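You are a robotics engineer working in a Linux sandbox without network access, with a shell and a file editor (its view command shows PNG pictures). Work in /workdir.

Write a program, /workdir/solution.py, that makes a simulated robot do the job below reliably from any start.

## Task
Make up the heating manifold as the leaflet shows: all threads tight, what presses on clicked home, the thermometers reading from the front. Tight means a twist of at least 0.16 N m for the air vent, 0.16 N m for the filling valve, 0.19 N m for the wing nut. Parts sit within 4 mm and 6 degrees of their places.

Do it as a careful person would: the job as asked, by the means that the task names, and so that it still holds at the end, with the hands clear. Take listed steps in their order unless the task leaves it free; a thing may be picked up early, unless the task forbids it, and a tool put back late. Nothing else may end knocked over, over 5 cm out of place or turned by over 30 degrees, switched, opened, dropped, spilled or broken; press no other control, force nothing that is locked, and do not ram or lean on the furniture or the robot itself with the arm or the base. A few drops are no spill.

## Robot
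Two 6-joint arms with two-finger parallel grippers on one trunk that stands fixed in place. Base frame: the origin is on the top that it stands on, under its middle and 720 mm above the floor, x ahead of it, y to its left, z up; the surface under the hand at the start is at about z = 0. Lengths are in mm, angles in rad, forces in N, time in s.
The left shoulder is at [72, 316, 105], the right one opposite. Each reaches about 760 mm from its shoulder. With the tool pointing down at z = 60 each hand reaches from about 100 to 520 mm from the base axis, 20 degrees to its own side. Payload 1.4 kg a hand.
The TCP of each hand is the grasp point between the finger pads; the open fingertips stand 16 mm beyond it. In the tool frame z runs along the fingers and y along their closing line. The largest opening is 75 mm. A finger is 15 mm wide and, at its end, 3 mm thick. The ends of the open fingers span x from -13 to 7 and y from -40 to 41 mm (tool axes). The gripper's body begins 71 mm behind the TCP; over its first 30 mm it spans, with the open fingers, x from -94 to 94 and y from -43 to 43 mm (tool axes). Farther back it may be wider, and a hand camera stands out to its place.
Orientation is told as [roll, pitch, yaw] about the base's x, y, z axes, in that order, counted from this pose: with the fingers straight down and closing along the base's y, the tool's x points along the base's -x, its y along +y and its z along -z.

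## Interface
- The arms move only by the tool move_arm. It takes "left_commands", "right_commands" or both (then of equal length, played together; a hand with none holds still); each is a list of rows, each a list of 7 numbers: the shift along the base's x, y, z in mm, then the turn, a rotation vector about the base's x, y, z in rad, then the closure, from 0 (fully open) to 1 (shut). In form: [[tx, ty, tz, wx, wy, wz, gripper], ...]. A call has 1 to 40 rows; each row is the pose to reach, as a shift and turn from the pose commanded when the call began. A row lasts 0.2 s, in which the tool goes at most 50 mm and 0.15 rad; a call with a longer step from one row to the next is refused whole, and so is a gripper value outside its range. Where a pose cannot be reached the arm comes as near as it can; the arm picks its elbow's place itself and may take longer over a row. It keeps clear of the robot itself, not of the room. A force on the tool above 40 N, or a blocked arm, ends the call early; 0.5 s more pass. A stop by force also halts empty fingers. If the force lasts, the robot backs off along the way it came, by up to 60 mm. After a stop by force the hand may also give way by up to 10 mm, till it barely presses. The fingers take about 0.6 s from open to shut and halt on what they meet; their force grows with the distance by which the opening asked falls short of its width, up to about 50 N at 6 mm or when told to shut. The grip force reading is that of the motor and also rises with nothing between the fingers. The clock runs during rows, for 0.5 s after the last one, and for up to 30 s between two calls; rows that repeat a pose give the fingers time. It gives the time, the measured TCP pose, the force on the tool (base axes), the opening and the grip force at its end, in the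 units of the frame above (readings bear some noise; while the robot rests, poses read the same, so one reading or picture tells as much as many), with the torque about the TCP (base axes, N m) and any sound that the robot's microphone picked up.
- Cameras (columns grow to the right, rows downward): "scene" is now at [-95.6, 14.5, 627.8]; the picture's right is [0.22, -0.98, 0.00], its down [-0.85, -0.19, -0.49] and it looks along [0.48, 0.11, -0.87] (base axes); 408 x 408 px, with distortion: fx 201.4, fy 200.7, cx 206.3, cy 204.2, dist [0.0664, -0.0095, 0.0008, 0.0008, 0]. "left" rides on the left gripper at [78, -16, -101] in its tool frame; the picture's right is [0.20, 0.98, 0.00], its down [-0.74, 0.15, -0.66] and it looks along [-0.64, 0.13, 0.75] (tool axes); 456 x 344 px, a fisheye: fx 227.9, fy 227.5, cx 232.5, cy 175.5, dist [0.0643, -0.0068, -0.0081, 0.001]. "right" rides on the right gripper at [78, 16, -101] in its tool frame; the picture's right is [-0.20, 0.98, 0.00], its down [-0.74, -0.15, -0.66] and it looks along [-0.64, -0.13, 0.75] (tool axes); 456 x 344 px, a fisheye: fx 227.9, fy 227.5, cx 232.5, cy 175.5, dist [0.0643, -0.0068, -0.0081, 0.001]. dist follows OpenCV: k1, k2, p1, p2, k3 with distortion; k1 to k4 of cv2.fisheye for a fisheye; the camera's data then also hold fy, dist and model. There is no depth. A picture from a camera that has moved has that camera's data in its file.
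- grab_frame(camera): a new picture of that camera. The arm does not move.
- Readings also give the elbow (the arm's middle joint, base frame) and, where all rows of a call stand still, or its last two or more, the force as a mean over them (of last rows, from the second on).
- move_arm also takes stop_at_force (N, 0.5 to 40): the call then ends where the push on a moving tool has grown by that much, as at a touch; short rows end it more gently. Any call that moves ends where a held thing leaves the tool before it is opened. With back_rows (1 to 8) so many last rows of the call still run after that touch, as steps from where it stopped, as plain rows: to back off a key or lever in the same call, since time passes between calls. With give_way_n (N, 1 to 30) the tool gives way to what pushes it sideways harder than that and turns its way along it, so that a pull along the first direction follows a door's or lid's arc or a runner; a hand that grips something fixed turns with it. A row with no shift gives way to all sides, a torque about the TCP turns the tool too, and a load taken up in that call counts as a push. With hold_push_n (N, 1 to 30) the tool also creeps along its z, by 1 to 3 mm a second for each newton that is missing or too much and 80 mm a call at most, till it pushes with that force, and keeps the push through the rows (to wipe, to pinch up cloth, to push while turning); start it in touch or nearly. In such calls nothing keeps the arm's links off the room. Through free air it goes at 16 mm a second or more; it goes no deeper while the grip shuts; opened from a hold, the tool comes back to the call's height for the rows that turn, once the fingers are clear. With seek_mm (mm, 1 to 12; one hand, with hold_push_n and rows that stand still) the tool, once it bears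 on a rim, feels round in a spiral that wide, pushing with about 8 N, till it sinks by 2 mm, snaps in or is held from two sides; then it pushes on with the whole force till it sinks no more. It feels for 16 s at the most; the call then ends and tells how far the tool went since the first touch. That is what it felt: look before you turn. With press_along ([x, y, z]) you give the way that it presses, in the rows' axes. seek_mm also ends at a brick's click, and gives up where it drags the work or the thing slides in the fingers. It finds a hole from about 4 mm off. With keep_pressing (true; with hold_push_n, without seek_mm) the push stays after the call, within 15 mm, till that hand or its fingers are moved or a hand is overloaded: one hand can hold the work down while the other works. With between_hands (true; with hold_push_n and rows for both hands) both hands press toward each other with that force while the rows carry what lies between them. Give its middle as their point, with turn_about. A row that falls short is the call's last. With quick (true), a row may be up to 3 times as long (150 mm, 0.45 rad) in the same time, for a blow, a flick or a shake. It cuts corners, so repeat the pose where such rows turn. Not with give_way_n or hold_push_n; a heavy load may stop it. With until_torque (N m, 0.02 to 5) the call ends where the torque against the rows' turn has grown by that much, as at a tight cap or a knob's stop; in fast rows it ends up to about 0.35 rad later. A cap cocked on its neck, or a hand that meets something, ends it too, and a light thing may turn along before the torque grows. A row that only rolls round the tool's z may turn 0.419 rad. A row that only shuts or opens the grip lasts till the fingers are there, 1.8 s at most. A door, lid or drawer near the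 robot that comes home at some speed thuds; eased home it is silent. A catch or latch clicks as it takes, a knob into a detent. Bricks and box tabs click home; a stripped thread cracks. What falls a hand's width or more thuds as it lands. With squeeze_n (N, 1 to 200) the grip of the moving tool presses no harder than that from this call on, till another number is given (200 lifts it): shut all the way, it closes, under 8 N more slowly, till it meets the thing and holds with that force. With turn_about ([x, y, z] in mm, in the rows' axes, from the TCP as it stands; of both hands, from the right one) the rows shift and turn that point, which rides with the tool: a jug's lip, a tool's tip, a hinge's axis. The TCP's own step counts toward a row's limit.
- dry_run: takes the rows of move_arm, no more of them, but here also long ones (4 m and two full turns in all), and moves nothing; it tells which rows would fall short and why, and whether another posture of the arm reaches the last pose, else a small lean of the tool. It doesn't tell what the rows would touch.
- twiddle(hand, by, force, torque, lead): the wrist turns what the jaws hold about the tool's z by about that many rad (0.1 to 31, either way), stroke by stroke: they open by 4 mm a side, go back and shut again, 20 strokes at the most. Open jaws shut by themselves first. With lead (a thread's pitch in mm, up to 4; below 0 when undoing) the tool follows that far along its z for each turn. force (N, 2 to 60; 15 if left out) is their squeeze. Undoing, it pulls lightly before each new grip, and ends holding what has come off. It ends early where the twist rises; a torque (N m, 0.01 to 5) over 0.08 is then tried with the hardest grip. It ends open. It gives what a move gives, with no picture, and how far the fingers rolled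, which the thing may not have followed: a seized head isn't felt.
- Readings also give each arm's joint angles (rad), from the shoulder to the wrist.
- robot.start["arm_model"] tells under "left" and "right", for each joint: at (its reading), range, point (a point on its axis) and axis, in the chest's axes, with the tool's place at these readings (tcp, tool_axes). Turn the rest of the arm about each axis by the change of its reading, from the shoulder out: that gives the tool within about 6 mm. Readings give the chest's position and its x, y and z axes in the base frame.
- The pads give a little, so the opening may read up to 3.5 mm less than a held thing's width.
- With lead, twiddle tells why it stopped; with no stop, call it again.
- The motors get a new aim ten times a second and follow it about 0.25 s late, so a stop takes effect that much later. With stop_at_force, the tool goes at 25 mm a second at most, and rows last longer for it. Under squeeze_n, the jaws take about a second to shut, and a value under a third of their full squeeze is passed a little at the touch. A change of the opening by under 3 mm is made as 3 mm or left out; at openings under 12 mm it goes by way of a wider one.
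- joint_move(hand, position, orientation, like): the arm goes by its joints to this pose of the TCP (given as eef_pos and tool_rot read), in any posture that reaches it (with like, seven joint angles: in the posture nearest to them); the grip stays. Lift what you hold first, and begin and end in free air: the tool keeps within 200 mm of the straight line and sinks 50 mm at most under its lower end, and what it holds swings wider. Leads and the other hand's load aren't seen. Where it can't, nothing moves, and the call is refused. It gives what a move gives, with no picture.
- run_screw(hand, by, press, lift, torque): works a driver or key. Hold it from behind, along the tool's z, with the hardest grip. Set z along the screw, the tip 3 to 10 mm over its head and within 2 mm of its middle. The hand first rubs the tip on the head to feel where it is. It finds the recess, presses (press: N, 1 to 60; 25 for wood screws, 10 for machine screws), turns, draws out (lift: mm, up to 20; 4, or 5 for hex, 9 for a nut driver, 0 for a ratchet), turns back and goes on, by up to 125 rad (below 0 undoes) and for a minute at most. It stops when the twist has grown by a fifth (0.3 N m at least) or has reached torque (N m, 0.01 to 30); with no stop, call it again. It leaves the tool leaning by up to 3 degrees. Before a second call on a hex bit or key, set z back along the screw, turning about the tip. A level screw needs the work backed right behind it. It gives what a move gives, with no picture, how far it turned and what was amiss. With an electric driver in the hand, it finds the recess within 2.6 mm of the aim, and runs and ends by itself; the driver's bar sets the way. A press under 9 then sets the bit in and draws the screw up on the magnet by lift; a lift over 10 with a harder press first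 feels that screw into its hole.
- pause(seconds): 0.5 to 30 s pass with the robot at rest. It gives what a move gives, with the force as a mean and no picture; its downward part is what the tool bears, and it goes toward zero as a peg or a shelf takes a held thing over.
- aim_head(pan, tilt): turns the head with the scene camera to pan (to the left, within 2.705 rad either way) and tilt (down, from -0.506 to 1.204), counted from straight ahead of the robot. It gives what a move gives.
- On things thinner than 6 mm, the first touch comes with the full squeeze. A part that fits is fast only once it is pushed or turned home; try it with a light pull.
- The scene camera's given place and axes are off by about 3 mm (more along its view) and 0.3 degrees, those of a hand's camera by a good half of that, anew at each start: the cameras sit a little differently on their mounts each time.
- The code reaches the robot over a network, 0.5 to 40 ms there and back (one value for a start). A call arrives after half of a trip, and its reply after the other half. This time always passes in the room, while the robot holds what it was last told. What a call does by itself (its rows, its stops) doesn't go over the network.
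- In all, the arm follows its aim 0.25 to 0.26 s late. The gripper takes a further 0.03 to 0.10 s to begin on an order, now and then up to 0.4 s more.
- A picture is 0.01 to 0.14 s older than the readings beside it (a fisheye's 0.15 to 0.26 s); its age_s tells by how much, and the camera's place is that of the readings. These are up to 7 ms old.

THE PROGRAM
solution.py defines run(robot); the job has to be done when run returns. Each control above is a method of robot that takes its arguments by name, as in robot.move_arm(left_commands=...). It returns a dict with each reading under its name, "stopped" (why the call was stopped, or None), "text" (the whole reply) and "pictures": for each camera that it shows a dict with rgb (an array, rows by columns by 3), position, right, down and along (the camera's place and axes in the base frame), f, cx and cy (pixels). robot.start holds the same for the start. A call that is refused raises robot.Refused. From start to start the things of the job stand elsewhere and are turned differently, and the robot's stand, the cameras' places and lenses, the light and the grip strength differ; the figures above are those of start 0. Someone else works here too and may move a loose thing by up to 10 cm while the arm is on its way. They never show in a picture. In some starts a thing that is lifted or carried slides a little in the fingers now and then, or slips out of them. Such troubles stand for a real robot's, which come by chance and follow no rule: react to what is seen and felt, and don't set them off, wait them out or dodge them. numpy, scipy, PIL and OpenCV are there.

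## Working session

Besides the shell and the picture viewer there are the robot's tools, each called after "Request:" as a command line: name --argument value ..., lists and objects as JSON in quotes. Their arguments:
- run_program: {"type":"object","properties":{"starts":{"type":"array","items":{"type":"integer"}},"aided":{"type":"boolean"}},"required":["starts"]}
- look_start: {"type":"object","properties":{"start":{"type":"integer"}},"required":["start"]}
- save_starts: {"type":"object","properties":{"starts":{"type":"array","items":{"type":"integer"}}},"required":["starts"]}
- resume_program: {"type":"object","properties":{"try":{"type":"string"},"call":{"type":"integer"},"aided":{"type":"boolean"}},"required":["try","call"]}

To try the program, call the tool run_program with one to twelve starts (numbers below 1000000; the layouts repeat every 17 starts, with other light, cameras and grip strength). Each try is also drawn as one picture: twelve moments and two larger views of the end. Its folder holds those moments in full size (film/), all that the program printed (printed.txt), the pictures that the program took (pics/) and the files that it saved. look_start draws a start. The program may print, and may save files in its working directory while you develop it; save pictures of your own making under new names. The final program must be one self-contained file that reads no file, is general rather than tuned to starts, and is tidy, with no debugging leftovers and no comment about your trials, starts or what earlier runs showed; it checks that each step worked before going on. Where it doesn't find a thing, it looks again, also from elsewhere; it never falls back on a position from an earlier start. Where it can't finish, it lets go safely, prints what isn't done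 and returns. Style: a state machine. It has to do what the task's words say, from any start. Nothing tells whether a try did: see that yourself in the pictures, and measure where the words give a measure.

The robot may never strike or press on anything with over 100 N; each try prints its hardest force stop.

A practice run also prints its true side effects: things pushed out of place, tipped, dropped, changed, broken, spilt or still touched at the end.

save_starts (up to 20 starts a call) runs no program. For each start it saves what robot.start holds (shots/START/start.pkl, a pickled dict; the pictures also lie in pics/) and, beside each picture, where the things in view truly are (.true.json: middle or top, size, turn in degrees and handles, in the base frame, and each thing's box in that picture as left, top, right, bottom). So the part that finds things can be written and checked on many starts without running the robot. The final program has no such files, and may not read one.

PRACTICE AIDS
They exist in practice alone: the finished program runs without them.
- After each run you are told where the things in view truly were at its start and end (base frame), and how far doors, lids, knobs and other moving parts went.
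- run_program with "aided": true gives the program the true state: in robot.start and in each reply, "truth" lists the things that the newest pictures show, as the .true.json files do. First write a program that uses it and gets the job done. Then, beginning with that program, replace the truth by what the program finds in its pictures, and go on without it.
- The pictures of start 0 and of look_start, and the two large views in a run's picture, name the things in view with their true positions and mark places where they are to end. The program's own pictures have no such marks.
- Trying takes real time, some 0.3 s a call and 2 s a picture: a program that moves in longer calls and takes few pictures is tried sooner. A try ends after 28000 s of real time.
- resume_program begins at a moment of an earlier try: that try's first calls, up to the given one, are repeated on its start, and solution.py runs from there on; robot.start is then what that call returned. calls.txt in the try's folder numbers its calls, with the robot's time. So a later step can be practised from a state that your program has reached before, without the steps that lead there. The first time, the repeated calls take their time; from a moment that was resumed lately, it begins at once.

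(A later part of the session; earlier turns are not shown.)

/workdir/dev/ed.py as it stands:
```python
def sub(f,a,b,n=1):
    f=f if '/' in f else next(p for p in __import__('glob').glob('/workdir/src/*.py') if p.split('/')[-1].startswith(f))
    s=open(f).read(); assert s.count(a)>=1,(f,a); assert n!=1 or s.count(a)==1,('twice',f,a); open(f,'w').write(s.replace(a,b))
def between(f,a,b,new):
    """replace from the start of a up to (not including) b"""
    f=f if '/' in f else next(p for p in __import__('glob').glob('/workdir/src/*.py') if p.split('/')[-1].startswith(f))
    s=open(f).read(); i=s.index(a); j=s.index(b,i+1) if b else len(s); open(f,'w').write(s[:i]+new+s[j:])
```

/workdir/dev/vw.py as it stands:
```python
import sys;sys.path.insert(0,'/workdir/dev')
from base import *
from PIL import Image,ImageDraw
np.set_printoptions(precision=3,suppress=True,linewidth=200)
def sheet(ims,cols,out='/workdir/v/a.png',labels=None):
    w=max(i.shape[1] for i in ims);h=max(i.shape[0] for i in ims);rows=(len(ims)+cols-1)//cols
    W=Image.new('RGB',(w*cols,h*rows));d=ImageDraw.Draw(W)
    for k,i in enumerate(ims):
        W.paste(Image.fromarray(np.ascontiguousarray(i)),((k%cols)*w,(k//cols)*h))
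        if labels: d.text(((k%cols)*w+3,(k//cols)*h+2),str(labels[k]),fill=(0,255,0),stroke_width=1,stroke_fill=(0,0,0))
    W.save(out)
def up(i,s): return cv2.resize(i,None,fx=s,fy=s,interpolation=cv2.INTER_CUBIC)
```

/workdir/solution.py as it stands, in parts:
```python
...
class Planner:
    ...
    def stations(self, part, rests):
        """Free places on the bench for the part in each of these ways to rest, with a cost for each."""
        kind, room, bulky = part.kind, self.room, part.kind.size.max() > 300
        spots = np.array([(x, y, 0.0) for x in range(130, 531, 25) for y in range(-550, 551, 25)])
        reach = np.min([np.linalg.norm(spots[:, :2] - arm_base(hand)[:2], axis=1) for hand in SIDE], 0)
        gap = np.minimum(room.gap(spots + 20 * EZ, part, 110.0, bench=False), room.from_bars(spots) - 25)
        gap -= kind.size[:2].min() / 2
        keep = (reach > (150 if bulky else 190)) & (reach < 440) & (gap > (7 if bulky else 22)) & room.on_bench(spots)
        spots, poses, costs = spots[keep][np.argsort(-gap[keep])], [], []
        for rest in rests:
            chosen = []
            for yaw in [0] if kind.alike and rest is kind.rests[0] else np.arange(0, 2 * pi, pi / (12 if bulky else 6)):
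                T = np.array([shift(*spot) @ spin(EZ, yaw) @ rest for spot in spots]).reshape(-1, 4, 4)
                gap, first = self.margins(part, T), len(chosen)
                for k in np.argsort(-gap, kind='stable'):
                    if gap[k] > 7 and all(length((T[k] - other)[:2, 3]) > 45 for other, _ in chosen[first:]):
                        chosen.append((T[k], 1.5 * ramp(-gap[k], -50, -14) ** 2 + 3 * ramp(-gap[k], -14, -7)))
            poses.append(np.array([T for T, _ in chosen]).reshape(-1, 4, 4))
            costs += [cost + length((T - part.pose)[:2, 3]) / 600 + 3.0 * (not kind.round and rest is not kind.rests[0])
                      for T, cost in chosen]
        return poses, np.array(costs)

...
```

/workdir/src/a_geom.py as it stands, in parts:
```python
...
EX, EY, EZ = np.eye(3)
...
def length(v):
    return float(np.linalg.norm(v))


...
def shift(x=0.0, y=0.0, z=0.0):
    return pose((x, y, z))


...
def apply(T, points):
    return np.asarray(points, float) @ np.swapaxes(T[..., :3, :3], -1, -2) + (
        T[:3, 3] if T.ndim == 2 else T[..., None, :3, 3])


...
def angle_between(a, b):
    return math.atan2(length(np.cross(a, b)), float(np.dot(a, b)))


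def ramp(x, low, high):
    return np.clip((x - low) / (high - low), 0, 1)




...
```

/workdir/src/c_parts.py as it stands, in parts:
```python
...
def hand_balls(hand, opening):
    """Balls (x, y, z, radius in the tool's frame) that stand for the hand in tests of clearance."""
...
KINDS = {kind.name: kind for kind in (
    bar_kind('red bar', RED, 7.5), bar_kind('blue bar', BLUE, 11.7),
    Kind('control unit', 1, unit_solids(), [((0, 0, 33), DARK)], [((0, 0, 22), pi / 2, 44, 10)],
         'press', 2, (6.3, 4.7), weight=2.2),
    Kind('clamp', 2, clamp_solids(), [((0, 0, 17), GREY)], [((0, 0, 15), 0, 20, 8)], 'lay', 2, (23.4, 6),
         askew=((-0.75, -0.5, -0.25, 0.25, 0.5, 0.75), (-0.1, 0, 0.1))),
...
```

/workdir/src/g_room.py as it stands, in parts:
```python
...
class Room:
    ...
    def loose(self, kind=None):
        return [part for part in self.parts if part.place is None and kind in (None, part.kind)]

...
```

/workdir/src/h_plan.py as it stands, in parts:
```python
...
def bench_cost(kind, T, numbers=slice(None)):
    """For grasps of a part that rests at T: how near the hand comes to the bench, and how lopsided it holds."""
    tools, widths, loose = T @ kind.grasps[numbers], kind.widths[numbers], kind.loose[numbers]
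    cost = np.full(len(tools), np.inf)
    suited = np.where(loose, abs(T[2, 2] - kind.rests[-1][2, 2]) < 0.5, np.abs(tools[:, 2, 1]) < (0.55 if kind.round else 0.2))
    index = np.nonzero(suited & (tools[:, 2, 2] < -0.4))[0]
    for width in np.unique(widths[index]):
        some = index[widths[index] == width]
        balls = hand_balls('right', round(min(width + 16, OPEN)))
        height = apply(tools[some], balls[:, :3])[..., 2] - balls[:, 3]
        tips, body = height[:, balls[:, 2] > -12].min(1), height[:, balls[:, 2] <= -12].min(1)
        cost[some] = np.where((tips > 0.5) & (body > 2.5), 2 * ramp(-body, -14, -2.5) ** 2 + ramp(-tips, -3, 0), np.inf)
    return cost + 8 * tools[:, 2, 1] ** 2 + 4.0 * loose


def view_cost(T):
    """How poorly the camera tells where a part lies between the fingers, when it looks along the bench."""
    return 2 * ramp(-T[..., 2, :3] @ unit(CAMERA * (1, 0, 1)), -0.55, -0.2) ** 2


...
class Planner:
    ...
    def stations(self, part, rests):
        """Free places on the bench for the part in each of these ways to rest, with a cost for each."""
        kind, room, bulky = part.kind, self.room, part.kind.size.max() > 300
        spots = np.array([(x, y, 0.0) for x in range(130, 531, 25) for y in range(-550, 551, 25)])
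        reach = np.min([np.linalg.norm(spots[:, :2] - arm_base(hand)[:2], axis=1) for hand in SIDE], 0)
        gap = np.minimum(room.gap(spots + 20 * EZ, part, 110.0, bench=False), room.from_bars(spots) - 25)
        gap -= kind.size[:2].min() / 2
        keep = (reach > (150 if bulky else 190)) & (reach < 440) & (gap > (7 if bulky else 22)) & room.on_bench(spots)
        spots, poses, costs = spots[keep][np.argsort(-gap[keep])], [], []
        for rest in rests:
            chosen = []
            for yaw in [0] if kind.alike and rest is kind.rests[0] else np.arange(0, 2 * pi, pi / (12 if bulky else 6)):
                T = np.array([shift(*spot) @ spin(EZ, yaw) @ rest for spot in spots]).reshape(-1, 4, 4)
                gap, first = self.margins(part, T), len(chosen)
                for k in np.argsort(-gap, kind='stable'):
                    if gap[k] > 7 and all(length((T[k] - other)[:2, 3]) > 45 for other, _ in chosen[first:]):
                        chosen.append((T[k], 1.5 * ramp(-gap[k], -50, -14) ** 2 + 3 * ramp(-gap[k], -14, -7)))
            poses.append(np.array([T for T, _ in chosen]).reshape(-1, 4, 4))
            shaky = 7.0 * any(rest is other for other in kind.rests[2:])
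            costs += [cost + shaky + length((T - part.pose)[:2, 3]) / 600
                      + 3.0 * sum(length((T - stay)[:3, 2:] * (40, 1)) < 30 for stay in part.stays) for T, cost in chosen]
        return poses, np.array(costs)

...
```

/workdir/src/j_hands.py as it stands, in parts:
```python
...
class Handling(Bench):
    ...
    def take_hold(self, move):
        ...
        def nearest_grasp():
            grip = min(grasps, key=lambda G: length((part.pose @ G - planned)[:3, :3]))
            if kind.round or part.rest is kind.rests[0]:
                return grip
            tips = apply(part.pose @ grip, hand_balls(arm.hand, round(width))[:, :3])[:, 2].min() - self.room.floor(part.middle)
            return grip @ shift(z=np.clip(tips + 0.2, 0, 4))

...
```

```bash
cd /workdir/dev; cat tk.py | head -30; cat > t90.py <<'E'
from pv import *
k=KINDS['wing nut']
for rest in k.rests[1:]:
    c=bench_cost(k,rest)
    print('rest',round(math.acos(rest[2,2]),2))
    for n in np.nonzero(~k.loose&(k.widths==44))[0]:
        T=rest@k.grasps[n]
        if T[2,2]<-0.4:
            balls=hand_balls('right',60);h=apply(T,balls[:,:3])[:,2]-balls[:,3]
            print(n,'axis %.0f'%np.degrees(angle_between(k.grasps[n][:3,2],-EZ)),'tilt %.0f'%np.degrees(angle_between(T[:3,2],-EZ)),'camup %.2f'%T[2,0],'tips %.1f body %.1f'%(h[balls[:,2]>-12].min(),h[balls[:,2]<=-12].min()),'c %.2f'%c[n],'view %.2f'%view_cost(T))
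    print('loose ok',(c[k.loose]<np.inf).sum(),'of',k.loose.sum())
E
python3 t90.py
```

```text
import sys,glob,pickle,time,json,os
sys.path.insert(0,'/workdir/dev')
from vw import sheet,up
import numpy as np
np.set_printoptions(precision=3,suppress=True,linewidth=220)
def log(*a): pass
for _f in sorted(glob.glob('/workdir/src/*.py')): exec(compile(open(_f).read(),_f,'exec'))
def overlay(pic,items,s=3,crop=None,flip=True,others=(),ground=WOOD,allv=False):
    im=up(pic.rgb.astype(np.uint8),s).copy();UV=[]
    for sh,T in items:
        oth=[x for x in items if x[0] is not sh or x[1] is not T]+list(others)
        if allv:
            point,along,fa,fb,solid=sh.edges();sg=point-inverse(T)[:3,3];idx=np.nonzero((fa*sg).sum(1)*(fb*sg).sum(1)<0)[0]
            p=apply(T,point[idx]);d,_=first_hit([(sh,T)]+oth,unit(p));idx=idx[d>np.linalg.norm(p,axis=1)-1.5]
        else: idx=outline(pic,sh,T,oth,ground)[0]
        uv=pic.pixels(apply(T,sh.edges()[0][idx]));UV.append(uv)
        for u,v in (uv+0.5)*s-0.5: cv2.circle(im,(int(round(u)),int(round(v))),1 if s>2 else 0,(0,255,0),-1)
    if crop is not None:
        if np.isscalar(crop):
            c=pic.pixels(apply(items[0][1],items[0][0].corners.mean(0)));crop=(c[0]-crop,c[1]-crop,c[0]+crop,c[1]+crop)
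        x0,y0,x1,y1=[int(v) for v in crop];P=400
        im=cv2.copyMakeBorder(im,P*s,P*s,P*s,P*s,cv2.BORDER_CONSTANT)[(y0+P)*s:(y1+P)*s,(x0+P)*s:(x1+P)*s].copy()
    return im[::-1,::-1] if flip and pic.fisheye else im
def bundle(make,P,free,views,iters=3,span=2.5,spacing=2.0,verbose=True,ground=WOOD,pstd=3.0):
    """views: list of dict(pic,T,prior,others,anchor)"""
    P=dict(P);P0=dict(P)
    for it in range(iters):
        cache={}
        def get(arg):
            if arg not in cache:
rest 2.0
0 axis 135 tilt 20 camup -0.35 tips -0.0 body 30.0 c inf view 0.01
2 axis 127 tilt 13 camup -0.22 tips 0.6 body 31.8 c 0.79 view 0.00
4 axis 120 tilt 5 camup -0.09 tips 1.4 body 33.2 c 0.55 view 0.00
6 axis 112 tilt 2 camup 0.04 tips 1.8 body 32.6 c 0.40 view 0.00
8 axis 105 tilt 10 camup 0.17 tips 1.3 body 27.7 c 0.55 view 0.00
10 axis 97 tilt 17 camup 0.29 tips 1.0 body 22.4 c 0.68 view 0.00
12 axis 90 tilt 25 camup 0.42 tips 0.7 body 16.8 c 0.77 view 0.00
14 axis 82 tilt 32 camup 0.53 tips 0.5 body 11.1 c inf view 0.00
16 axis 75 tilt 40 camup 0.64 tips 0.1 body -0.2 c inf view 0.00
18 axis 68 tilt 47 camup 0.73 tips -1.3 body -17.1 c inf view 0.00
20 axis 60 tilt 55 camup 0.82 tips -5.0 body -33.9 c inf view 0.00
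22 axis 53 tilt 62 camup 0.88 tips -8.7 body -50.3 c inf view 0.00
51 axis 53 tilt 62 camup -0.88 tips -1.4 body -32.0 c inf view 2.00
53 axis 60 tilt 55 camup -0.82 tips -1.5 body -12.8 c inf view 2.00
55 axis 68 tilt 47 camup -0.73 tips -1.4 body 6.4 c inf view 2.00
57 axis 75 tilt 40 camup -0.64 tips -1.1 body 23.6 c inf view 1.84
59 axis 82 tilt 32 camup -0.53 tips -0.8 body 26.4 c inf view 0.72
61 axis 90 tilt 25 camup -0.42 tips -0.3 body 28.8 c inf view 0.13
63 axis 97 tilt 17 camup -0.29 tips 0.3 body 30.9 c inf view 0.00
65 axis 105 tilt 10 camup -0.17 tips 0.9 body 32.5 c 0.69 view 0.00
67 axis 112 tilt 2 camup -0.04 tips 1.7 body 33.6 c 0.43 view 0.00
69 axis 120 tilt 5 camup 0.09 tips 1.6 body 30.5 c 0.47 view 0.00
71 axis 127 tilt 13 camup 0.22 tips 1.2 body 25.4 c 0.61 view 0.00
73 axis 135 tilt 20 camup 0.35 tips 0.8 body 20.0 c 0.72 view 0.00
loose ok 82 of 1072
rest 1.57
0 axis 135 tilt 45 camup -0.71 tips 1.6 body 14.6 c 0.47 view 2.00
2 axis 127 tilt 37 camup -0.61 tips 1.8 body 27.4 c 0.38 view 1.47
4 axis 120 tilt 30 camup -0.50 tips 2.2 body 30.0 c 0.26 view 0.50
6 axis 112 tilt 22 camup -0.38 tips 2.7 body 32.3 c 0.09 view 0.05
8 axis 105 tilt 15 camup -0.26 tips 3.3 body 34.3 c 0.00 view 0.00
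10 axis 97 tilt 7 camup -0.13 tips 4.1 body 35.7 c 0.00 view 0.00
12 axis 90 tilt 0 camup 0.00 tips 4.8 body 36.8 c 0.00 view 0.00
14 axis 82 tilt 8 camup 0.13 tips 4.4 body 32.0 c 0.00 view 0.00
16 axis 75 tilt 15 camup 0.26 tips 4.0 body 26.8 c 0.00 view 0.00
18 axis 68 tilt 23 camup 0.38 tips 3.7 body 21.3 c 0.00 view 0.00
20 axis 60 tilt 30 camup 0.50 tips 3.4 body 15.6 c 0.00 view 0.00
22 axis 53 tilt 38 camup 0.61 tips 3.3 body 7.4 c 0.66 view 0.00
24 axis 45 tilt 45 camup 0.71 tips 1.9 body -9.5 c inf view 0.00
26 axis 37 tilt 53 camup 0.79 tips -1.0 body -26.3 c inf view 0.00
28 axis 30 tilt 60 camup 0.87 tips -4.8 body -42.9 c inf view 0.00
45 axis 30 tilt 60 camup -0.87 tips 1.4 body -23.8 c inf view 2.00
47 axis 37 tilt 53 camup -0.79 tips 1.5 body -4.5 c inf view 2.00
49 axis 45 tilt 45 camup -0.71 tips 1.6 body 14.6 c 0.47 view 2.00
51 axis 53 tilt 38 camup -0.61 tips 1.8 body 27.4 c 0.38 view 1.47
53 axis 60 tilt 30 camup -0.50 tips 2.2 body 30.0 c 0.26 view 0.50
55 axis 68 tilt 23 camup -0.38 tips 2.7 body 32.3 c 0.09 view 0.05
57 axis 75 tilt 15 camup -0.26 tips 3.3 body 34.3 c 0.00 view 0.00
59 axis 82 tilt 8 camup -0.13 tips 4.1 body 35.7 c 0.00 view 0.00
61 axis 90 tilt 0 camup 0.00 tips 4.8 body 36.8 c 0.00 view 0.00
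63 axis 97 tilt 7 camup 0.13 tips 4.4 body 32.0 c 0.00 view 0.00
65 axis 105 tilt 15 camup 0.26 tips 4.0 body 26.8 c 0.00 view 0.00
67 axis 112 tilt 22 camup 0.38 tips 3.7 body 21.3 c 0.00 view 0.00
69 axis 120 tilt 30 camup 0.50 tips 3.4 body 15.6 c 0.00 view 0.00
71 axis 127 tilt 37 camup 0.61 tips 3.3 body 7.4 c 0.66 view 0.00
73 axis 135 tilt 45 camup 0.71 tips 1.9 body -9.5 c inf view 0.00
loose ok 568 of 1072
```

```bash
cd /workdir/dev; python3 nuts.py 19 "wing nut" 700; for a in "35 1580" "38 716" "44 1204"; do set -- $a; echo "== $a"; python3 p2.py 19 $1 $2 'left wing nut' | cut -c1-150; done
```

```text
34 r519:43/44 v0.1 r540:43/44 2x on DONE| r868:43/44 v0.5 l893:43/44 1x on DONE|
35 r863:43/44 v0.5 r885:43/44 12x NO 12x NO v0.0 r1146:43/44 10x on DONE| r1587:43/44 v1.6 r1610:42/44 SLIP r1629:43/44 v1.6 r1652:0/44 X oth r1670:43/44 v1.6 r1694:0/44 X oth SLIP gone NP r1732:43/44 12x NO 12x NO v0.0 r2035:43/44 12x NO 12x NO v0.0 r2312:42/44 10x on NRT
36 r554:42/44 v0.5 r576:42/44 SLIP r590:42/44 v0.5 r612:42/44 4x on r940:42/44 on DONE| NP r987:42/44 v1.6 r1010:41/44 SLIP r1026:42/44 v1.6 r1049:0/44 X oth r1068:42/44 v0.1 r1090:42/44 12x NO 12x NO v0.0 r1359:42/44 12x NO 12x NO v0.0 l1642:42/44 4x on DONE|
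37 C 199:42/44 v0.4 r418:42/44 1x on DONE| blk r740:41/44 v1.6 r761:10/44 X oth oth r780:0/44 X oth NP oth r809:38/44 v1.6 gone NP NW NW NW NP NW
38 r404:43/44 v0.1 r428:43/44 1x on DONE| r723L:13/22 v1.6 r747:3/44 X oth r763:43/44 3x on DONE|
39 C 225:42/44 v0.1 l2558:18/18 12x NO 12x NO v0.0 l2860:42/44 12x NO 12x NO v0.0 l3131:18/18 12x NO 12x NO v0.0 l3401:18/18 12x NO 12x NO v0.0 l3650:42/44 12x NO 12x NO v0.0 l3910:18/18 12x NO 12x NO v0.0 l4156:18/18 12x NO 12x NO v0.0 l4417:18/18 12x NO 12x NO v0.0 l4671:42/44 12x NO 12x NO v0.0 l4930:18/18 12x NO 12x NO v0.0 l5182:42/44 12x NO 12x NO v0.0 l5451:42/44 10x on NRT r5604:42/44 v0.1 l5628:42/44 8x on DONE|
41 r457:42/44 v0.1 r482:42/44 2x on DONE| r798:42/44 v1.6 blk r831:41/44 SLIP r854:42/44 12x NO 10x on NRT l1112:42/44 on DONE|
42 C 240:43/44 v0.5 r484:42/44 4x on DONE| r820:42/44 v0.5 l845:42/44 1x on l1120:42/44 on DONE|
43 r457:42/44 v0.4 r479:42/44 2x on DONE| r790:42/44 NRS SLIP r818L:0/44 X oth r834:0/44 X oth r849:42/44 v1.6 r870:41/44 NRS v1.6 blk blk l926:41/44 SLIP NP l958:42/44 3x on
44 oth r746:42/44 v0.3 r769:43/44 2x on r1085:42/44 on DONE| r1211L:35/46 v1.6 r1232:41/44 SLIP r1248:42/44 v1.6 r1273:41/44 v0.4 r1295:42/44 1x on NRT l1346:43/44 on X NP NP NP NW gone NP NW NW NP
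46 C 267:43/44 v1.6 r602:42/44 v0.3 r624:43/44 1x on DONE| r929:41/44 v0.3 r950:43/44 1x on SLIP oth r1273:42/44 on SLIP NP gone NP NP NP NP
48 r600:43/44 v0.4 r622:43/44 10x on SLIP oth r1043:42/44 on SLIP r1063:43/44 v1.6 r1090:15/44 X gone NP oth r1113:23/18 X blk blk r1149:23/18 X oth oth oth r1177:23/18 X blk blk r1215:24/18 X NP blk r1241:24/18 X r1253:43/44 4x on NRT
== 35 1580
wing nut [ 517. -558.    9.] yaw -0.78 lean 1.57 cost 18.2 iters 14 1s
    right 0 [ 509. -550.    9.] yaw -0.78 lean 1.57 fam 8 w 44  tilt 0.26 c 0.25  q [-0.53  1.04  0.66  1.15  1.64  0.26]
    right 1387 [ 436. -490.    9.] yaw -2.09 lean 1.57 fam 8 w 44  tilt 0.26 c 0.07 toll 11.16 q [-0.52  0.58  1.47  1.06  1.84  1.6 ]
    right 1387 [ 436. -490.    9.] yaw -2.09 lean 1.57 fam 49 w 44  tilt 0.79 c 1.06 toll 11.16 q [-0.75  0.7   1.36  1.25  0.82 -1.86]
    right 95 [ 430. -500.    0.] yaw 1.05 lean 0.00 fam 47 w 44  tilt 0.65 c 0.41 toll 4.16 q [-0.85  0.8   1.34  1.2   0.96  1.2 ]
    right 95 [ 430. -500.    0.] yaw 1.05 lean 0.00 fam 40 w 44  tilt 0.26 c 0.07 toll 4.16 q [-0.3   0.65  1.41  1.11  1.83 -1.32]
    right -1 [404.  71.  64.] yaw 0.00 lean 0.00 fam 40 w 44  tilt 0.26 c 0.53  q [0.72 1.2  0.24 1.86 1.39 0.71]
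== 38 716
wing nut [ 597. -581.    9.] yaw -2.15 lean 1.57 cost 28.68 iters 49 3s
    right 0 [ 604. -572.    9.] yaw -2.15 lean 1.57 fam 425 w 22 L tilt 0.61 c 6.01  q [-0.49  0.96  0.92  0.62  1.61  0.09]
    right 1361 [ 440. -531.    9.] yaw 2.62 lean 1.57 fam 425 w 22 L tilt 0.61 c 5.03 toll 11.28 q [-0.42  0.67  1.38  1.14  2.17  1.72]
    right 1361 [ 440. -531.    9.] yaw 2.62 lean 1.57 fam 49 w 44  tilt 0.79 c 1.06 toll 11.28 q [-0.58  0.16  2.26 -0.1   1.52 -0.03]
    right 61 [ 430. -525.    0.] yaw 0.52 lean 0.00 fam 47 w 44  tilt 0.65 c 0.41 toll 4.30 q [-0.91  0.52  1.83  0.66  0.92  1.76]
    right 61 [ 430. -525.    0.] yaw 0.52 lean 0.00 fam 36 w 44  tilt 0.00 c 0.00 toll 4.30 q [-0.48  0.72  1.23  1.16  1.56 -0.99]
    right -1 [408. -30.  64.] yaw -0.00 lean 0.00 fam 36 w 44  tilt 0.00 c 0.09  q [0.61 0.84 0.75 1.51 1.54 0.63]
wing nut [776. 195.   8.] yaw 0.32 lean 2.00 cost None iters 2 1s
== 44 1204
wing nut [ 666. -569.    9.] yaw -3.04 lean 1.57 cost 31.55 iters 29 2s
    right 0 [ 677. -568.    9.] yaw -3.04 lean 1.57 fam 555 w 46 L tilt 0.81 c 7.94  q [-0.42  1.21  0.51  0.62  1.62  0.26]
    right 1228 [ 486. -415.    9.] yaw -2.09 lean 1.57 fam 555 w 46 L tilt 0.81 c 5.38 toll 11.41 q [-0.48  0.4   1.9   0.32  0.96 -0.54]
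    right 1228 [ 486. -415.    9.] yaw -2.09 lean 1.57 fam 49 w 44  tilt 0.79 c 1.06 toll 11.41 q [-0.52  0.69  1.4   1.07  0.8  -1.47]
    right 47 [ 280. -550.    0.] yaw 0.52 lean 0.00 fam 47 w 44  tilt 0.65 c 0.41 toll 4.66 q [-1.27  0.46  1.92  0.95  0.96  1.39]
    right 47 [ 280. -550.    0.] yaw 0.52 lean 0.00 fam 38 w 44  tilt 0.13 c 0.02 toll 4.66 q [-0.66  0.4   1.76  1.05  1.71 -1.09]
    right -1 [403. -28.  64.] yaw 0.00 lean 0.00 fam 38 w 44  tilt 0.13 c 0.17  q [0.57 1.14 0.24 1.89 1.49 0.66]
```

```bash
cd /workdir; cat > /tmp/e1.py <<'E'
from ed import *
sub('h_plan','''    """For grasps of a part that rests at T: how near the hand comes to the bench, and how lopsided it holds."""
''','''    """For grasps of a part that rests at T: how near the hand comes to the bench, and how lopsided it holds.

    A nut that lies on its barrel may have rolled onto one wing; only upright fingers then meet both wings.
    """
''')
sub('h_plan','''        cost[some] = np.where((tips > 0.5) & (body > 2.5), 2 * ramp(-body, -14, -2.5) ** 2 + ramp(-tips, -3, 0), np.inf)
    return cost + 8 * tools[:, 2, 1] ** 2 + 4.0 * loose
''','''        fits = (tips > (0.5 if kind.round else -1.5)) & (body > 2.5)
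        cost[some] = np.where(fits, 2 * ramp(-body, -14, -2.5) ** 2 + ramp(-tips, -3, 0), np.inf)
    rolls = not kind.round and abs(T[2, 2]) < 0.2
    return cost + 8 * tools[:, 2, 1] ** 2 + np.where(loose, 7.0 if rolls else 4.0, 6 * rolls * ramp(tools[:, 2, 2], -0.92, -0.72))
''')
sub('h_plan','''            shaky = 7.0 * any(rest is other for other in kind.rests[2:])
            costs += [cost + shaky + length((T - part.pose)[:2, 3]) / 600
''','''            costs += [cost + length((T - part.pose)[:2, 3]) / 600
''')
E
PYTHONPATH=dev python3 /tmp/e1.py; cd dev;  for a in "35 1580" "38 716" "44 1204" "36 1020" "37 730" "43 780" "48 1055" "34 510" "42 810" "41 450"; do set -- $a; echo "== $a"; python3 p2.py 19 $1 $2 'left wing nut' | cut -c1-112; done
```

```text
== 35 1580
wing nut [ 517. -558.    9.] yaw -0.78 lean 1.57 cost 12.56 iters 14 1s
    right 0 [ 509. -550.    9.] yaw -0.78 lean 1.57 fam 8 w 44  tilt 0.26 c 0.25  q [-0.53  1.04  0.66  1.15  1.
    right 1129 [ 424. -510.    9.] yaw 1.05 lean 1.57 fam 8 w 44  tilt 0.26 c 0.07 toll 4.16 q [-0.5   0.57  1.4
    right 1129 [ 424. -510.    9.] yaw 1.05 lean 1.57 fam 18 w 44  tilt 0.39 c 0.15 toll 4.16 q [-0.24  0.72  1.
    right 95 [ 430. -500.    0.] yaw 1.05 lean 0.00 fam 24 w 44  tilt 0.79 c 0.59 toll 4.16 q [-0.74  0.69  1.36
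    right 95 [ 430. -500.    0.] yaw 1.05 lean 0.00 fam 40 w 44  tilt 0.26 c 0.07 toll 4.16 q [-0.3   0.65  1.41
    right -1 [404.  71.  64.] yaw 0.00 lean 0.00 fam 40 w 44  tilt 0.26 c 0.53  q [0.72 1.2  0.24 1.86 1.39 0.71
== 38 716
wing nut [ 597. -581.    9.] yaw -2.15 lean 1.57 cost 29.06 iters 47 3s
    right 0 [ 604. -572.    9.] yaw -2.15 lean 1.57 fam 470 w 30 L tilt 0.61 c 9.01  q [-0.52  0.97  0.9   0.64 
    right 1451 [ 440. -519.    9.] yaw -2.62 lean 1.57 fam 470 w 30 L tilt 0.61 c 8.03 toll 4.29 q [-0.53  0.28 
    right 1451 [ 440. -519.    9.] yaw -2.62 lean 1.57 fam 18 w 44  tilt 0.39 c 0.15 toll 4.29 q [-0.84  0.49  1
    right 14 [ 430. -525.    0.] yaw 0.00 lean 0.00 fam 24 w 44  tilt 0.79 c 0.59 toll 4.30 q [-0.72  0.24  2.1 
    right 14 [ 430. -525.    0.] yaw 0.00 lean 0.00 fam 36 w 44  tilt 0.00 c 0.00 toll 4.30 q [-0.52  0.79  1.1 
    right -1 [408. -30.  64.] yaw -0.00 lean 0.00 fam 36 w 44  tilt 0.00 c 0.09  q [0.61 0.84 0.75 1.51 1.54 0.6
wing nut [776. 195.   8.] yaw 0.32 lean 2.00 cost None iters 2 1s
== 44 1204
wing nut [ 666. -569.    9.] yaw -3.04 lean 1.57 cost 31.9 iters 25 2s
    right 0 [ 677. -568.    9.] yaw -3.04 lean 1.57 fam 555 w 46 L tilt 0.81 c 10.94  q [-0.42  1.21  0.51  0.62
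    right 1186 [ 290. -544.    9.] yaw -2.62 lean 1.57 fam 555 w 46 L tilt 0.81 c 8.38 toll 4.65 q [-1.1   0.06 
    right 1186 [ 290. -544.    9.] yaw -2.62 lean 1.57 fam 18 w 44  tilt 0.39 c 0.15 toll 4.65 q [-1.19  0.37  1
    right 89 [ 480. -425.    0.] yaw 1.05 lean 0.00 fam 24 w 44  tilt 0.79 c 0.59 toll 4.41 q [-0.51  0.68  1.39
    right 89 [ 480. -425.    0.] yaw 1.05 lean 0.00 fam 38 w 44  tilt 0.13 c 0.02 toll 4.41 q [-0.15  0.83  1.07
    right -1 [403. -28.  64.] yaw 0.00 lean 0.00 fam 38 w 44  tilt 0.13 c 0.17  q [0.57 1.14 0.24 1.89 1.49 0.66
== 36 1020
wing nut [ 312. -540.    8.] yaw -2.28 lean 2.00 cost 12.69 iters 10 1s
    right 0 [ 305. -548.   13.] yaw -2.28 lean 2.00 fam 67 w 44  tilt 0.04 c 0.43  q [-0.88  0.36  1.82  0.93  1
    right 1299 [ 274. -510.    9.] yaw 1.05 lean 1.57 fam 67 w 44  tilt 0.39 c 0.15 toll 4.08 q [-1.07  0.41  1.
    right 1299 [ 274. -510.    9.] yaw 1.05 lean 1.57 fam 18 w 44  tilt 0.39 c 0.15 toll 4.08 q [-0.37  0.23  2.
    right 23 [ 280. -500.    0.] yaw 0.00 lean 0.00 fam 24 w 44  tilt 0.79 c 0.59 toll 4.09 q [-1.04 -0.14  2.47
    right 23 [ 280. -500.    0.] yaw 0.00 lean 0.00 fam 40 w 44  tilt 0.26 c 0.07 toll 4.09 q [-0.6   0.49  1.68
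    right -1 [401.  73.  64.] yaw -0.00 lean 0.00 fam 40 w 44  tilt 0.26 c 0.53  q [0.71 1.21 0.25 1.87 1.37 0.7
== 37 730
wing nut [ 350. -411.    8.] yaw 0.88 lean 1.57 cost 9.39 iters 8 1s
    right 0 [ 343. -420.    8.] yaw 0.88 lean 1.57 fam 16 w 44  tilt 0.26 c 0.16  q [-0.11  0.5   1.71  1.13  1.
    right 81 [ 230. -150.    0.] yaw 0.52 lean 0.00 fam 24 w 44  tilt 0.79 c 0.59 toll 4.49 q [ 0.76 -0.63  2.82
    left 81 [ 230. -150.    0.] yaw 0.52 lean 0.00 fam 36 w 44  tilt 0.00 c 0.00 toll 4.49 q [1.12 0.84 1.   1.2
    left -1 [395. 113.  64.] yaw -0.00 lean 0.00 fam 36 w 44  tilt 0.00 c 0.16  q [0.46 0.57 1.21 1.3  1.58 0.43
== 43 780
wing nut [ 550. -307.    9.] yaw 2.49 lean 1.57 cost 10.11 iters 12 1s
    right 0 [ 559. -313.    9.] yaw 2.49 lean 1.57 fam 55 w 44  tilt 0.39 c 0.90  q [0.01 0.76 1.21 0.9  1.79 0.
    right 17 [ 205. -175.    0.] yaw 0.00 lean 0.00 fam 47 w 44  tilt 0.65 c 0.41 toll 4.63 q [ 1.48 -0.45  2.84
    left 17 [ 205. -175.    0.] yaw 0.00 lean 0.00 fam 39 w 44  tilt 0.13 c 0.02 toll 4.63 q [ 1.41  0.89  0.93 
    left -1 [403.  22.  64.] yaw -0.00 lean 0.00 fam 39 w 44  tilt 0.13 c 0.14  q [ 0.8   0.41  1.48  1.12  1.64
== 48 1055
wing nut [ 576. -488.    9.] yaw 0.28 lean 1.57 cost 14.24 iters 10 1s
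    right 0 [ 566. -491.    9.] yaw 0.28 lean 1.57 fam 6 w 44  tilt 0.39 c 1.43  q [-0.36  1.17  0.43  1.24  1.3
    right 1637 [ 461. -465.    9.] yaw -2.09 lean 1.57 fam 6 w 44  tilt 0.39 c 0.24 toll 4.18 q [-0.36  0.7   1.
    right 1637 [ 461. -465.    9.] yaw -2.09 lean 1.57 fam 18 w 44  tilt 0.39 c 0.15 toll 4.18 q [-0.67  0.73  1
    right 21 [230. -25.   0.] yaw 0.00 lean 0.00 fam 24 w 44  tilt 0.79 c 0.59 toll 4.96 q [1.3  0.09 2.22 0.58 
    left 21 [230. -25.   0.] yaw 0.00 lean 0.00 fam 36 w 44  tilt 0.00 c 0.00 toll 4.96 q [0.98 0.48 1.61 1.05 1
    left -1 [404.  73.  64.] yaw 0.00 lean 0.00 fam 36 w 44  tilt 0.00 c 0.10  q [0.51 0.73 0.96 1.46 1.51 0.55]
== 34 510
wing nut [ 278. -249.    9.] yaw 0.95 lean 1.57 cost 11.76 iters 52 4s
    right 0 [ 272. -258.    9.] yaw 0.95 lean 1.57 fam 12 w 44  tilt 0.00 c 0.00  q [ 0.34  0.05  2.21  0.87  1.
    right 1181 [ 270. -256.    9.] yaw 0.52 lean 1.57 fam 12 w 44  tilt 0.00 c 0.00 toll 4.00 q [ 0.26  0.08  2.
    right 1181 [ 270. -256.    9.] yaw 0.52 lean 1.57 fam 18 w 44  tilt 0.39 c 0.15 toll 4.00 q [ 0.31  0.46  1.
    right 109 [230. -75.   0.] yaw 1.05 lean 0.00 fam 24 w 44  tilt 0.79 c 0.59 toll 4.32 q [ 0.85 -0.43  2.73  
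    left 109 [230. -75.   0.] yaw 1.05 lean 0.00 fam 37 w 44  tilt 0.00 c 0.00 toll 4.32 q [ 1.25  0.7   1.25  1
    left -1 [399. 176.  64.] yaw 0.00 lean 0.00 fam 37 w 44  tilt 0.00 c 0.10  q [ 0.43  0.17  1.77  1.16  1.57 
wing nut [ 347. -187.    8.] yaw -2.35 lean 1.57 cost 9.35 iters 11 1s
    right 0 [ 355. -179.    8.] yaw -2.35 lean 1.57 fam 55 w 44  tilt 0.39 c 0.53  q [ 0.31  0.01  2.25  0.51  1
    right 6 [205. -75.   0.] yaw 0.00 lean 0.00 fam 47 w 44  tilt 0.65 c 0.41 toll 4.30 q [ 1.57  0.01  2.5   0.
    left 6 [205. -75.   0.] yaw 0.00 lean 0.00 fam 36 w 44  tilt 0.00 c 0.00 toll 4.30 q [1.13 0.62 1.39 1.09 1.
    left -1 [399. 176.  64.] yaw 0.00 lean 0.00 fam 36 w 44  tilt 0.00 c 0.10  q [0.34 0.5  1.33 1.27 1.57 0.31]
== 42 810
wing nut [ 416. -302.   10.] yaw 0.30 lean 1.57 cost 9.93 iters 11 2s
    right 0 [ 405. -306.   10.] yaw 0.30 lean 1.57 fam 16 w 44  tilt 0.26 c 0.78  q [ 0.05  0.79  1.21  1.38  1.
    right 8 [ 205. -125.    0.] yaw 0.00 lean 0.00 fam 24 w 44  tilt 0.79 c 0.59 toll 4.45 q [ 1.32 -0.33  2.58 
    left 8 [ 205. -125.    0.] yaw 0.00 lean 0.00 fam 36 w 44  tilt 0.00 c 0.00 toll 4.45 q [1.13 0.84 1.03 1.31
    left -1 [407. 171.  64.] yaw 0.00 lean 0.00 fam 36 w 44  tilt 0.00 c 0.12  q [0.31 0.58 1.21 1.39 1.53 0.27]
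== 41 450
wing nut [ 455. -569.    9.] yaw 1.46 lean 1.57 cost 8.33 iters 9 1s
    right 0 [ 454. -580.    9.] yaw 1.46 lean 1.57 fam 18 w 44  tilt 0.39 c 0.15  q [-0.35  0.71  1.41  0.95  1.
    right 98 [ 455. -475.    0.] yaw 1.05 lean 0.00 fam 24 w 44  tilt 0.79 c 0.59 toll 4.18 q [-0.62  0.72  1.32
    right 98 [ 455. -475.    0.] yaw 1.05 lean 0.00 fam 40 w 44  tilt 0.26 c 0.07 toll 4.18 q [-0.21  0.81  1.16
    right -1 [402.  67.  64.] yaw 0.00 lean 0.00 fam 40 w 44  tilt 0.26 c 0.75  q [0.7  1.21 0.25 1.91 1.39 0.7 
wing nut [ 606. -281.    9.] yaw 0.74 lean 1.57 cost 18.31 iters 23 2s
    right 0 [ 598. -288.    9.] yaw 0.74 lean 1.57 fam 4 w 44  tilt 0.52 c 3.57  q [-0.01  0.97  0.85  0.94  1.2
    right 1270 [ 449. -485.    9.] yaw 1.05 lean 1.57 fam 4 w 44  tilt 0.52 c 2.14 toll 4.41 q [-0.51  0.67  1.3
    right 1270 [ 449. -485.    9.] yaw 1.05 lean 1.57 fam 18 w 44  tilt 0.39 c 0.15 toll 4.41 q [-0.16  0.89  1.
    right 20 [230. -50.   0.] yaw 0.00 lean 0.00 fam 24 w 44  tilt 0.79 c 0.59 toll 4.73 q [1.25 0.02 2.32 0.53 
    left 20 [230. -50.   0.] yaw 0.00 lean 0.00 fam 36 w 44  tilt 0.00 c 0.00 toll 4.73 q [1.01 0.56 1.5  1.08 1
    left -1 [402.  67.  64.] yaw 0.00 lean 0.00 fam 36 w 44  tilt 0.00 c 0.12  q [0.53 0.72 0.97 1.44 1.53 0.5 ]
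```

```bash
cd /workdir; cat > /tmp/e1.py <<'E'
from ed import *
sub('j_hands','return grip @ shift(z=np.clip(tips + 0.2, 0, 4))','return grip @ shift(z=np.clip(tips + 1.2, 0, 5.5))')
E
PYTHONPATH=dev python3 /tmp/e1.py; cd dev; for st in 48 46; do grep -n "PLAN.*clamp" ../runs/019_start$st/log.txt | cut -c1-150; done; for st in 34 35 36 37 38 39 41 42 43 44 46 48; do n=$(grep -m1 "PLAN.*clamp" ../runs/019_start$st/log.txt | awk '{print $2}'); echo "== $st $n"; python3 p2.py 19 $st $n 'right clamp' | cut -c1-100; done
```

```text
197: 607 369 PLAN right clamp [429 -327 8.02] merit 0.977 right cost 8.605954e-05 final True tilt 0.009
204: 613 373 PLAN right clamp [674 -336 8.53] merit 0.944 right cost 17.265526 final False tilt 0.553
216: 643 395 PLAN right clamp [447 -398 9.72] merit 0.945 right cost 6.4049095e-06 final True tilt 0.002
225: 646 399 NO PLAN right clamp [array([ 480.312, -245.431,    6.519])]
228: 650 403 NO PLAN left clamp [array([ 482.516, -243.361,    8.525])]
231: 654 407 PLAN right clamp [727 -302 8.53] merit 0.414 right cost 18.85154 final False tilt 0.89
238: 661 411 NO PLAN right clamp [array([ 481.799, -243.898,    8.525])]
241: 666 415 PLAN left clamp [492 -245 8.53] merit 0.447 right cost 5.557501 final False tilt 0
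253: 701 442 PLAN left clamp [477 -325 12.9] merit 0.954 right cost 0.54808414 final True tilt 0.379
294: 772 488 NO PLAN right clamp []
297: 777 492 NO PLAN right clamp [array([ 695.825, -266.205,    8.525])]
300: 860 563 NO PLAN right clamp [array([722.702, 376.428,   8.525])]
303: 869 568 NO PLAN right clamp [array([729.596, 366.024,   8.525])]
306: 873 572 NO PLAN right clamp [array([721.659, 413.927,   8.525])]
309: 877 576 NO PLAN right clamp [array([723.704, 401.269,   8.525])]
312: 880 580 NO PLAN right clamp [array([726.939, 384.227,   8.525])]
315: 882 584 NO PLAN right clamp [array([723.127, 399.891,   8.525])]
186: 711 439 PLAN right clamp [322 -496 8.08] merit 0.813 right cost 0.00015752476 final True tilt 0.004
211: 752 466 PLAN left clamp [663 -474 8.53] merit 0.832 right cost 18.321732 final False tilt 0.479
221: 781 487 PLAN left clamp [304 -472 8.53] merit 0.963 right cost 0.034220554 final True tilt 0.131
228: 784 491 NO PLAN left clamp []
231: 787 495 PLAN left clamp [326 -495 8.53] merit 0.539 right cost 0.034220554 final True tilt 0.131
239: 790 499 NO PLAN left clamp []
242: 808 519 NO PLAN left clamp [array([ 761.128, -377.524,    8.525])]
245: 834 544 NO PLAN left clamp [array([ 731.128, -376.361,    8.525])]
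248: 839 548 NO PLAN left clamp [array([ 720.12 , -375.713,    8.525])]
251: 842 552 NO PLAN left clamp [array([ 710.572, -366.31 ,    8.525])]
254: 845 556 NO PLAN left clamp [array([ 705.068, -369.501,    8.525])]
257: 847 560 NO PLAN left clamp [array([ 741.746, -380.701,    8.525])]
260: 850 564 NO PLAN left clamp [array([ 711.265, -367.06 ,    8.525])]
263: 866 580 NO PLAN left clamp [array([ 716.08 , -366.831,    8.525])]
266: 872 588 PLAN left clamp [689 -410 8.53] merit 0.522 right cost 18.390602 final False tilt 0.674
== 34 429
clamp [ 383. -282.    7.] yaw 1.65 lean 0.01 cost 0.01 iters 3 0s
    right 0 [ 383. -282.   -2.] yaw 1.65 lean 0.01 fam 16 w 20  tilt 0.01 c 0.00  q [ 0.18  0.27  1.
    right -1 [400. -64.  47.] yaw 0.00 lean 0.00 fam 16 w 20  tilt 0.00 c 0.00  q [0.54 0.72 1.06 1.
clamp [ 478. -273.    9.] yaw 2.09 lean 0.01 cost 0.01 iters 3 0s
    right 0 [ 478. -273.    0.] yaw 2.09 lean 0.01 fam 17 w 20  tilt 0.01 c 0.00  q [-0.04  0.71  1.
    right -1 [400. -64.  47.] yaw 0.00 lean 0.00 fam 17 w 20  tilt 0.00 c 0.00  q [ 0.66  0.4   1.55
clamp [717. 481.   9.] yaw 1.73 lean 0.00 cost None iters 2 0s
== 35 412
clamp [ 479. -396.    9.] yaw -1.56 lean 0.01 cost 0.0 iters 3 0s
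    right 0 [ 479. -396.    0.] yaw -1.56 lean 0.01 fam 16 w 20  tilt 0.01 c 0.00  q [-0.33  0.67  1
    right -1 [ 405. -168.   47.] yaw 0.00 lean 0.00 fam 16 w 20  tilt 0.00 c 0.00  q [0.33 0.51 1.4 
clamp [ 354. -324.    8.] yaw 0.03 lean 0.01 cost 0.0 iters 3 0s
    right 0 [ 354. -324.   -0.] yaw 0.03 lean 0.01 fam 16 w 20  tilt 0.01 c 0.00  q [-0.07  0.28  1.
    right -1 [ 405. -168.   47.] yaw 0.00 lean 0.00 fam 16 w 20  tilt 0.00 c 0.00  q [0.33 0.51 1.4 
== 36 472
clamp [ 495. -422.    9.] yaw -0.05 lean 0.00 cost 0.03 iters 3 0s
    right 0 [ 495. -422.    0.] yaw -0.05 lean 0.00 fam 14 w 20  tilt 0.13 c 0.02  q [-0.28  0.79  1
    right -1 [ 401. -167.   47.] yaw -0.00 lean 0.00 fam 14 w 20  tilt 0.13 c 0.02  q [0.34 0.39 1.5
clamp [ 242. -523.    9.] yaw -3.03 lean 0.00 cost 0.0 iters 3 0s
    right 0 [ 242. -523.    0.] yaw -3.03 lean 0.00 fam 17 w 20  tilt 0.00 c 0.00  q [-0.79  0.23  1
    right -1 [ 401. -167.   47.] yaw -0.00 lean 0.00 fam 17 w 20  tilt 0.00 c 0.00  q [ 0.41  0.2   
clamp [742. 198.   9.] yaw 0.44 lean 0.00 cost 17.52 iters 11 0s
    left 0 [742. 198.   0.] yaw 0.44 lean 0.00 fam 57 w 34 L tilt 0.84 c 7.71  q [0.17 1.21 0.53 0.4
    left 179 [230. 100.   0.] yaw -1.57 lean 0.00 fam 57 w 34 L tilt 0.84 c 4.95 toll 4.87 q [ 0.52 
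    right 179 [230. 100.   0.] yaw -1.57 lean 0.00 fam 17 w 20  tilt 0.00 c 0.00 toll 4.87 q [ 1.2  
    right -1 [ 401. -167.   47.] yaw -0.00 lean 0.00 fam 17 w 20  tilt 0.00 c 0.00  q [ 0.41  0.2   
clamp [399. 566.   9.] yaw -0.01 lean 0.00 cost 4.54 iters 3 0s
    left 0 [399. 566.  -0.] yaw -0.01 lean 0.00 fam 4 w 20  tilt 0.79 c 2.59  q [-0.85  0.27  2.06  
    left -1 [ 401. -167.   47.] yaw -0.00 lean 0.00 fam 4 w 20  tilt 0.79 c 1.95  q [1.11 1.03 0.58 
== 37 347
clamp [ 230. -152.    9.] yaw 1.59 lean 0.00 cost 0.03 iters 3 0s
    right 0 [ 230. -152.    0.] yaw 1.59 lean 0.00 fam 16 w 20  tilt 0.00 c 0.00  q [ 0.79  0.08  2.
    right -1 [ 394. -127.   47.] yaw -0.00 lean 0.00 fam 16 w 20  tilt 0.00 c 0.03  q [0.4  0.66 1.1
clamp [ 582. -504.    9.] yaw 3.09 lean 0.00 cost 1.06 iters 4 0s
    right 0 [ 582. -504.   -0.] yaw 3.09 lean 0.00 fam 9 w 20  tilt 0.52 c 0.79  q [-0.39  1.    0.7
    right -1 [ 394. -127.   47.] yaw -0.00 lean 0.00 fam 9 w 20  tilt 0.52 c 0.27  q [ 0.4   0.87  0
== 38 336
clamp [ 451. -464.    9.] yaw 1.72 lean 0.00 cost 0.0 iters 3 0s
    right 0 [ 451. -464.   -0.] yaw 1.72 lean 0.00 fam 17 w 20  tilt 0.00 c 0.00  q [-0.5   0.69  1.
    right -1 [ 407. -270.   47.] yaw -0.00 lean 0.00 fam 17 w 20  tilt 0.00 c 0.00  q [ 0.09  0.09  
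clamp [ 575. -476.    9.] yaw 2.29 lean 0.00 cost 0.36 iters 3 0s
    right 0 [ 575. -476.    0.] yaw 2.29 lean 0.00 fam 11 w 20  tilt 0.39 c 0.21  q [-0.32  0.93  0.
    right -1 [ 407. -270.   47.] yaw -0.00 lean 0.00 fam 11 w 20  tilt 0.39 c 0.15  q [ 0.07  0.46  
clamp [735. 279.   9.] yaw 1.74 lean 0.00 cost 17.52 iters 14 0s
    left 0 [735. 279.  -0.] yaw 1.74 lean 0.00 fam 303 w 52 L tilt 0.80 c 7.59  q [-0.05  1.2   0.5 
    left 83 [230.  25.   0.] yaw 1.57 lean 0.00 fam 303 w 52 L tilt 0.80 c 4.99 toll 4.94 q [ 1.24 -
    right 83 [230.  25.   0.] yaw 1.57 lean 0.00 fam 16 w 20  tilt 0.00 c 0.00 toll 4.94 q [ 1.16  0
    right -1 [ 407. -270.   47.] yaw -0.00 lean 0.00 fam 16 w 20  tilt 0.00 c 0.00  q [0.07 0.42 1.5
== 39 373
clamp [ 613. -215.    9.] yaw 1.45 lean 0.00 cost 7.08 iters 6 0s
    right 0 [ 613. -215.    0.] yaw 1.45 lean 0.00 fam 27 w 20  tilt 0.65 c 1.85  q [-0.1   1.29  0.
    right 175 [ 205. -150.    0.] yaw -1.57 lean 0.00 fam 27 w 20  tilt 0.65 c 0.51 toll 4.69 q [ 1.
    left 175 [ 205. -150.    0.] yaw -1.57 lean 0.00 fam 14 w 20  tilt 0.13 c 0.02 toll 4.69 q [ 1.2
    left -1 [407.  31.  47.] yaw 0.00 lean 0.00 fam 14 w 20  tilt 0.13 c 0.02  q [0.65 0.73 1.04 1.2
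clamp [ 464. -121.    9.] yaw 0.36 lean 0.00 cost 0.14 iters 3 0s
    right 0 [ 464. -121.    0.] yaw 0.36 lean 0.00 fam 12 w 20  tilt 0.26 c 0.07  q [0.43 0.56 1.49 
    right -1 [407.  31.  47.] yaw 0.00 lean 0.00 fam 12 w 20  tilt 0.26 c 0.07  q [0.79 0.75 0.98 1.
clamp [725. 595.   9.] yaw 1.74 lean 0.00 cost None iters 2 0s
== 41 382
clamp [ 504. -406.    7.] yaw 1.66 lean 0.00 cost 0.0 iters 3 0s
    right 0 [ 504. -406.   -1.] yaw 1.66 lean 0.00 fam 16 w 20  tilt 0.00 c 0.00  q [-0.13  0.75  1.
    right -1 [ 402. -173.   47.] yaw 0.00 lean 0.00 fam 16 w 20  tilt 0.00 c 0.00  q [0.32 0.56 1.33
clamp [ 430. -428.    8.] yaw 1.57 lean 0.00 cost 0.0 iters 3 0s
    right 0 [ 430. -429.   -0.] yaw 1.57 lean 0.00 fam 16 w 20  tilt 0.00 c 0.00  q [-0.21  0.48  1.
    right -1 [ 402. -173.   47.] yaw 0.00 lean 0.00 fam 16 w 20  tilt 0.00 c 0.00  q [0.32 0.56 1.33
== 42 361
clamp [ 328. -346.    9.] yaw 1.68 lean 0.00 cost 0.0 iters 3 0s
    right 0 [ 328. -346.    0.] yaw 1.68 lean 0.00 fam 16 w 20  tilt 0.00 c 0.00  q [-0.02  0.03  2.
    right -1 [407. -69.  47.] yaw 0.00 lean 0.00 fam 16 w 20  tilt 0.00 c 0.00  q [0.54 0.71 1.08 1.
clamp [ 616. -383.    9.] yaw 2.30 lean 0.00 cost 1.09 iters 4 0s
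    right 0 [ 616. -383.    0.] yaw 2.30 lean 0.00 fam 9 w 20  tilt 0.52 c 0.83  q [-0.1   0.95  0.8
    right -1 [407. -69.  47.] yaw 0.00 lean 0.00 fam 9 w 20  tilt 0.52 c 0.27  q [ 0.53  0.93  0.72 
clamp [725. 498.   9.] yaw 1.76 lean 0.00 cost None iters 2 0s
== 43 394
clamp [ 300. -411.    9.] yaw 1.76 lean 0.00 cost 0.0 iters 3 0s
    right 0 [ 300. -411.    0.] yaw 1.76 lean 0.00 fam 17 w 20  tilt 0.00 c 0.00  q [-0.55  0.2   2.
    right -1 [ 402. -218.   47.] yaw -0.00 lean 0.00 fam 17 w 20  tilt 0.00 c 0.00  q [ 0.24  0.19  
clamp [ 255. -224.   10.] yaw -1.58 lean 0.01 cost 0.0 iters 3 0s
    right 0 [ 255. -224.    1.] yaw -1.58 lean 0.01 fam 16 w 20  tilt 0.01 c 0.00  q [ 0.12 -0.17  2
    right -1 [ 402. -218.   47.] yaw -0.00 lean 0.00 fam 16 w 20  tilt 0.00 c 0.00  q [0.19 0.52 1.4
== 44 648
clamp [ 496. -411.    9.] yaw -0.08 lean 0.00 cost 0.03 iters 3 0s
    right 0 [ 496. -411.   -0.] yaw -0.08 lean 0.00 fam 14 w 20  tilt 0.13 c 0.02  q [-0.25  0.82  1
    right -1 [ 404. -268.   47.] yaw 0.00 lean 0.00 fam 14 w 20  tilt 0.13 c 0.02  q [0.08 0.35 1.62
clamp [ 172. -384.    8.] yaw 1.83 lean 0.00 cost 0.0 iters 3 0s
    right 0 [ 172. -384.   -0.] yaw 1.83 lean 0.00 fam 17 w 20  tilt 0.00 c 0.00  q [-0.79 -0.28  2.
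    right -1 [ 404. -268.   47.] yaw 0.00 lean 0.00 fam 17 w 20  tilt 0.00 c 0.00  q [ 0.09  0.15  1
== 46 439
clamp [ 663. -474.    9.] yaw 1.33 lean 0.00 cost 16.68 iters 19 0s
    right 0 [ 663. -474.   -0.] yaw 1.33 lean 0.00 fam 306 w 50 L tilt 0.73 c 7.12  q [-0.2   1.14  
    right 30 [ 205. -425.    0.] yaw 1.05 lean 0.00 fam 306 w 50 L tilt 0.73 c 4.79 toll 4.77 q [-0.
    right 30 [ 205. -425.    0.] yaw 1.05 lean 0.00 fam 16 w 20  tilt 0.00 c 0.00 toll 4.77 q [-0.5 
    right -1 [ 403. -274.   47.] yaw -0.00 lean 0.00 fam 16 w 20  tilt 0.00 c 0.00  q [0.07 0.43 1.5
clamp [ 322. -496.    8.] yaw 1.46 lean 0.00 cost 0.0 iters 3 0s
    right 0 [ 322. -496.   -0.] yaw 1.46 lean 0.00 fam 17 w 20  tilt 0.00 c 0.00  q [-0.76  0.35  1.
    right -1 [ 403. -274.   47.] yaw -0.00 lean 0.00 fam 17 w 20  tilt 0.00 c 0.00  q [ 0.09  0.1   
== 48 369
clamp [ 674. -336.    9.] yaw 1.33 lean 0.00 cost 16.1 iters 20 0s
    right 0 [ 674. -336.    0.] yaw 1.33 lean 0.00 fam 38 w 48 L tilt 0.80 c 6.70  q [-0.15  1.04  0
    right 71 [ 255. -375.    0.] yaw 1.57 lean 0.00 fam 38 w 48 L tilt 0.80 c 4.70 toll 4.70 q [-0.8
    right 71 [ 255. -375.    0.] yaw 1.57 lean 0.00 fam 16 w 20  tilt 0.00 c 0.00 toll 4.70 q [-0.14
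    right -1 [ 405. -167.   47.] yaw 0.00 lean 0.00 fam 16 w 20  tilt 0.00 c 0.00  q [0.34 0.56 1.33
clamp [ 429. -327.    8.] yaw 3.13 lean 0.01 cost 0.0 iters 3 0s
    right 0 [ 429. -327.   -1.] yaw 3.13 lean 0.01 fam 17 w 20  tilt 0.01 c 0.00  q [-0.06  0.61  1.
    right -1 [ 405. -167.   47.] yaw 0.00 lean 0.00 fam 17 w 20  tilt 0.00 c 0.00  q [ 0.42  0.24  1
```

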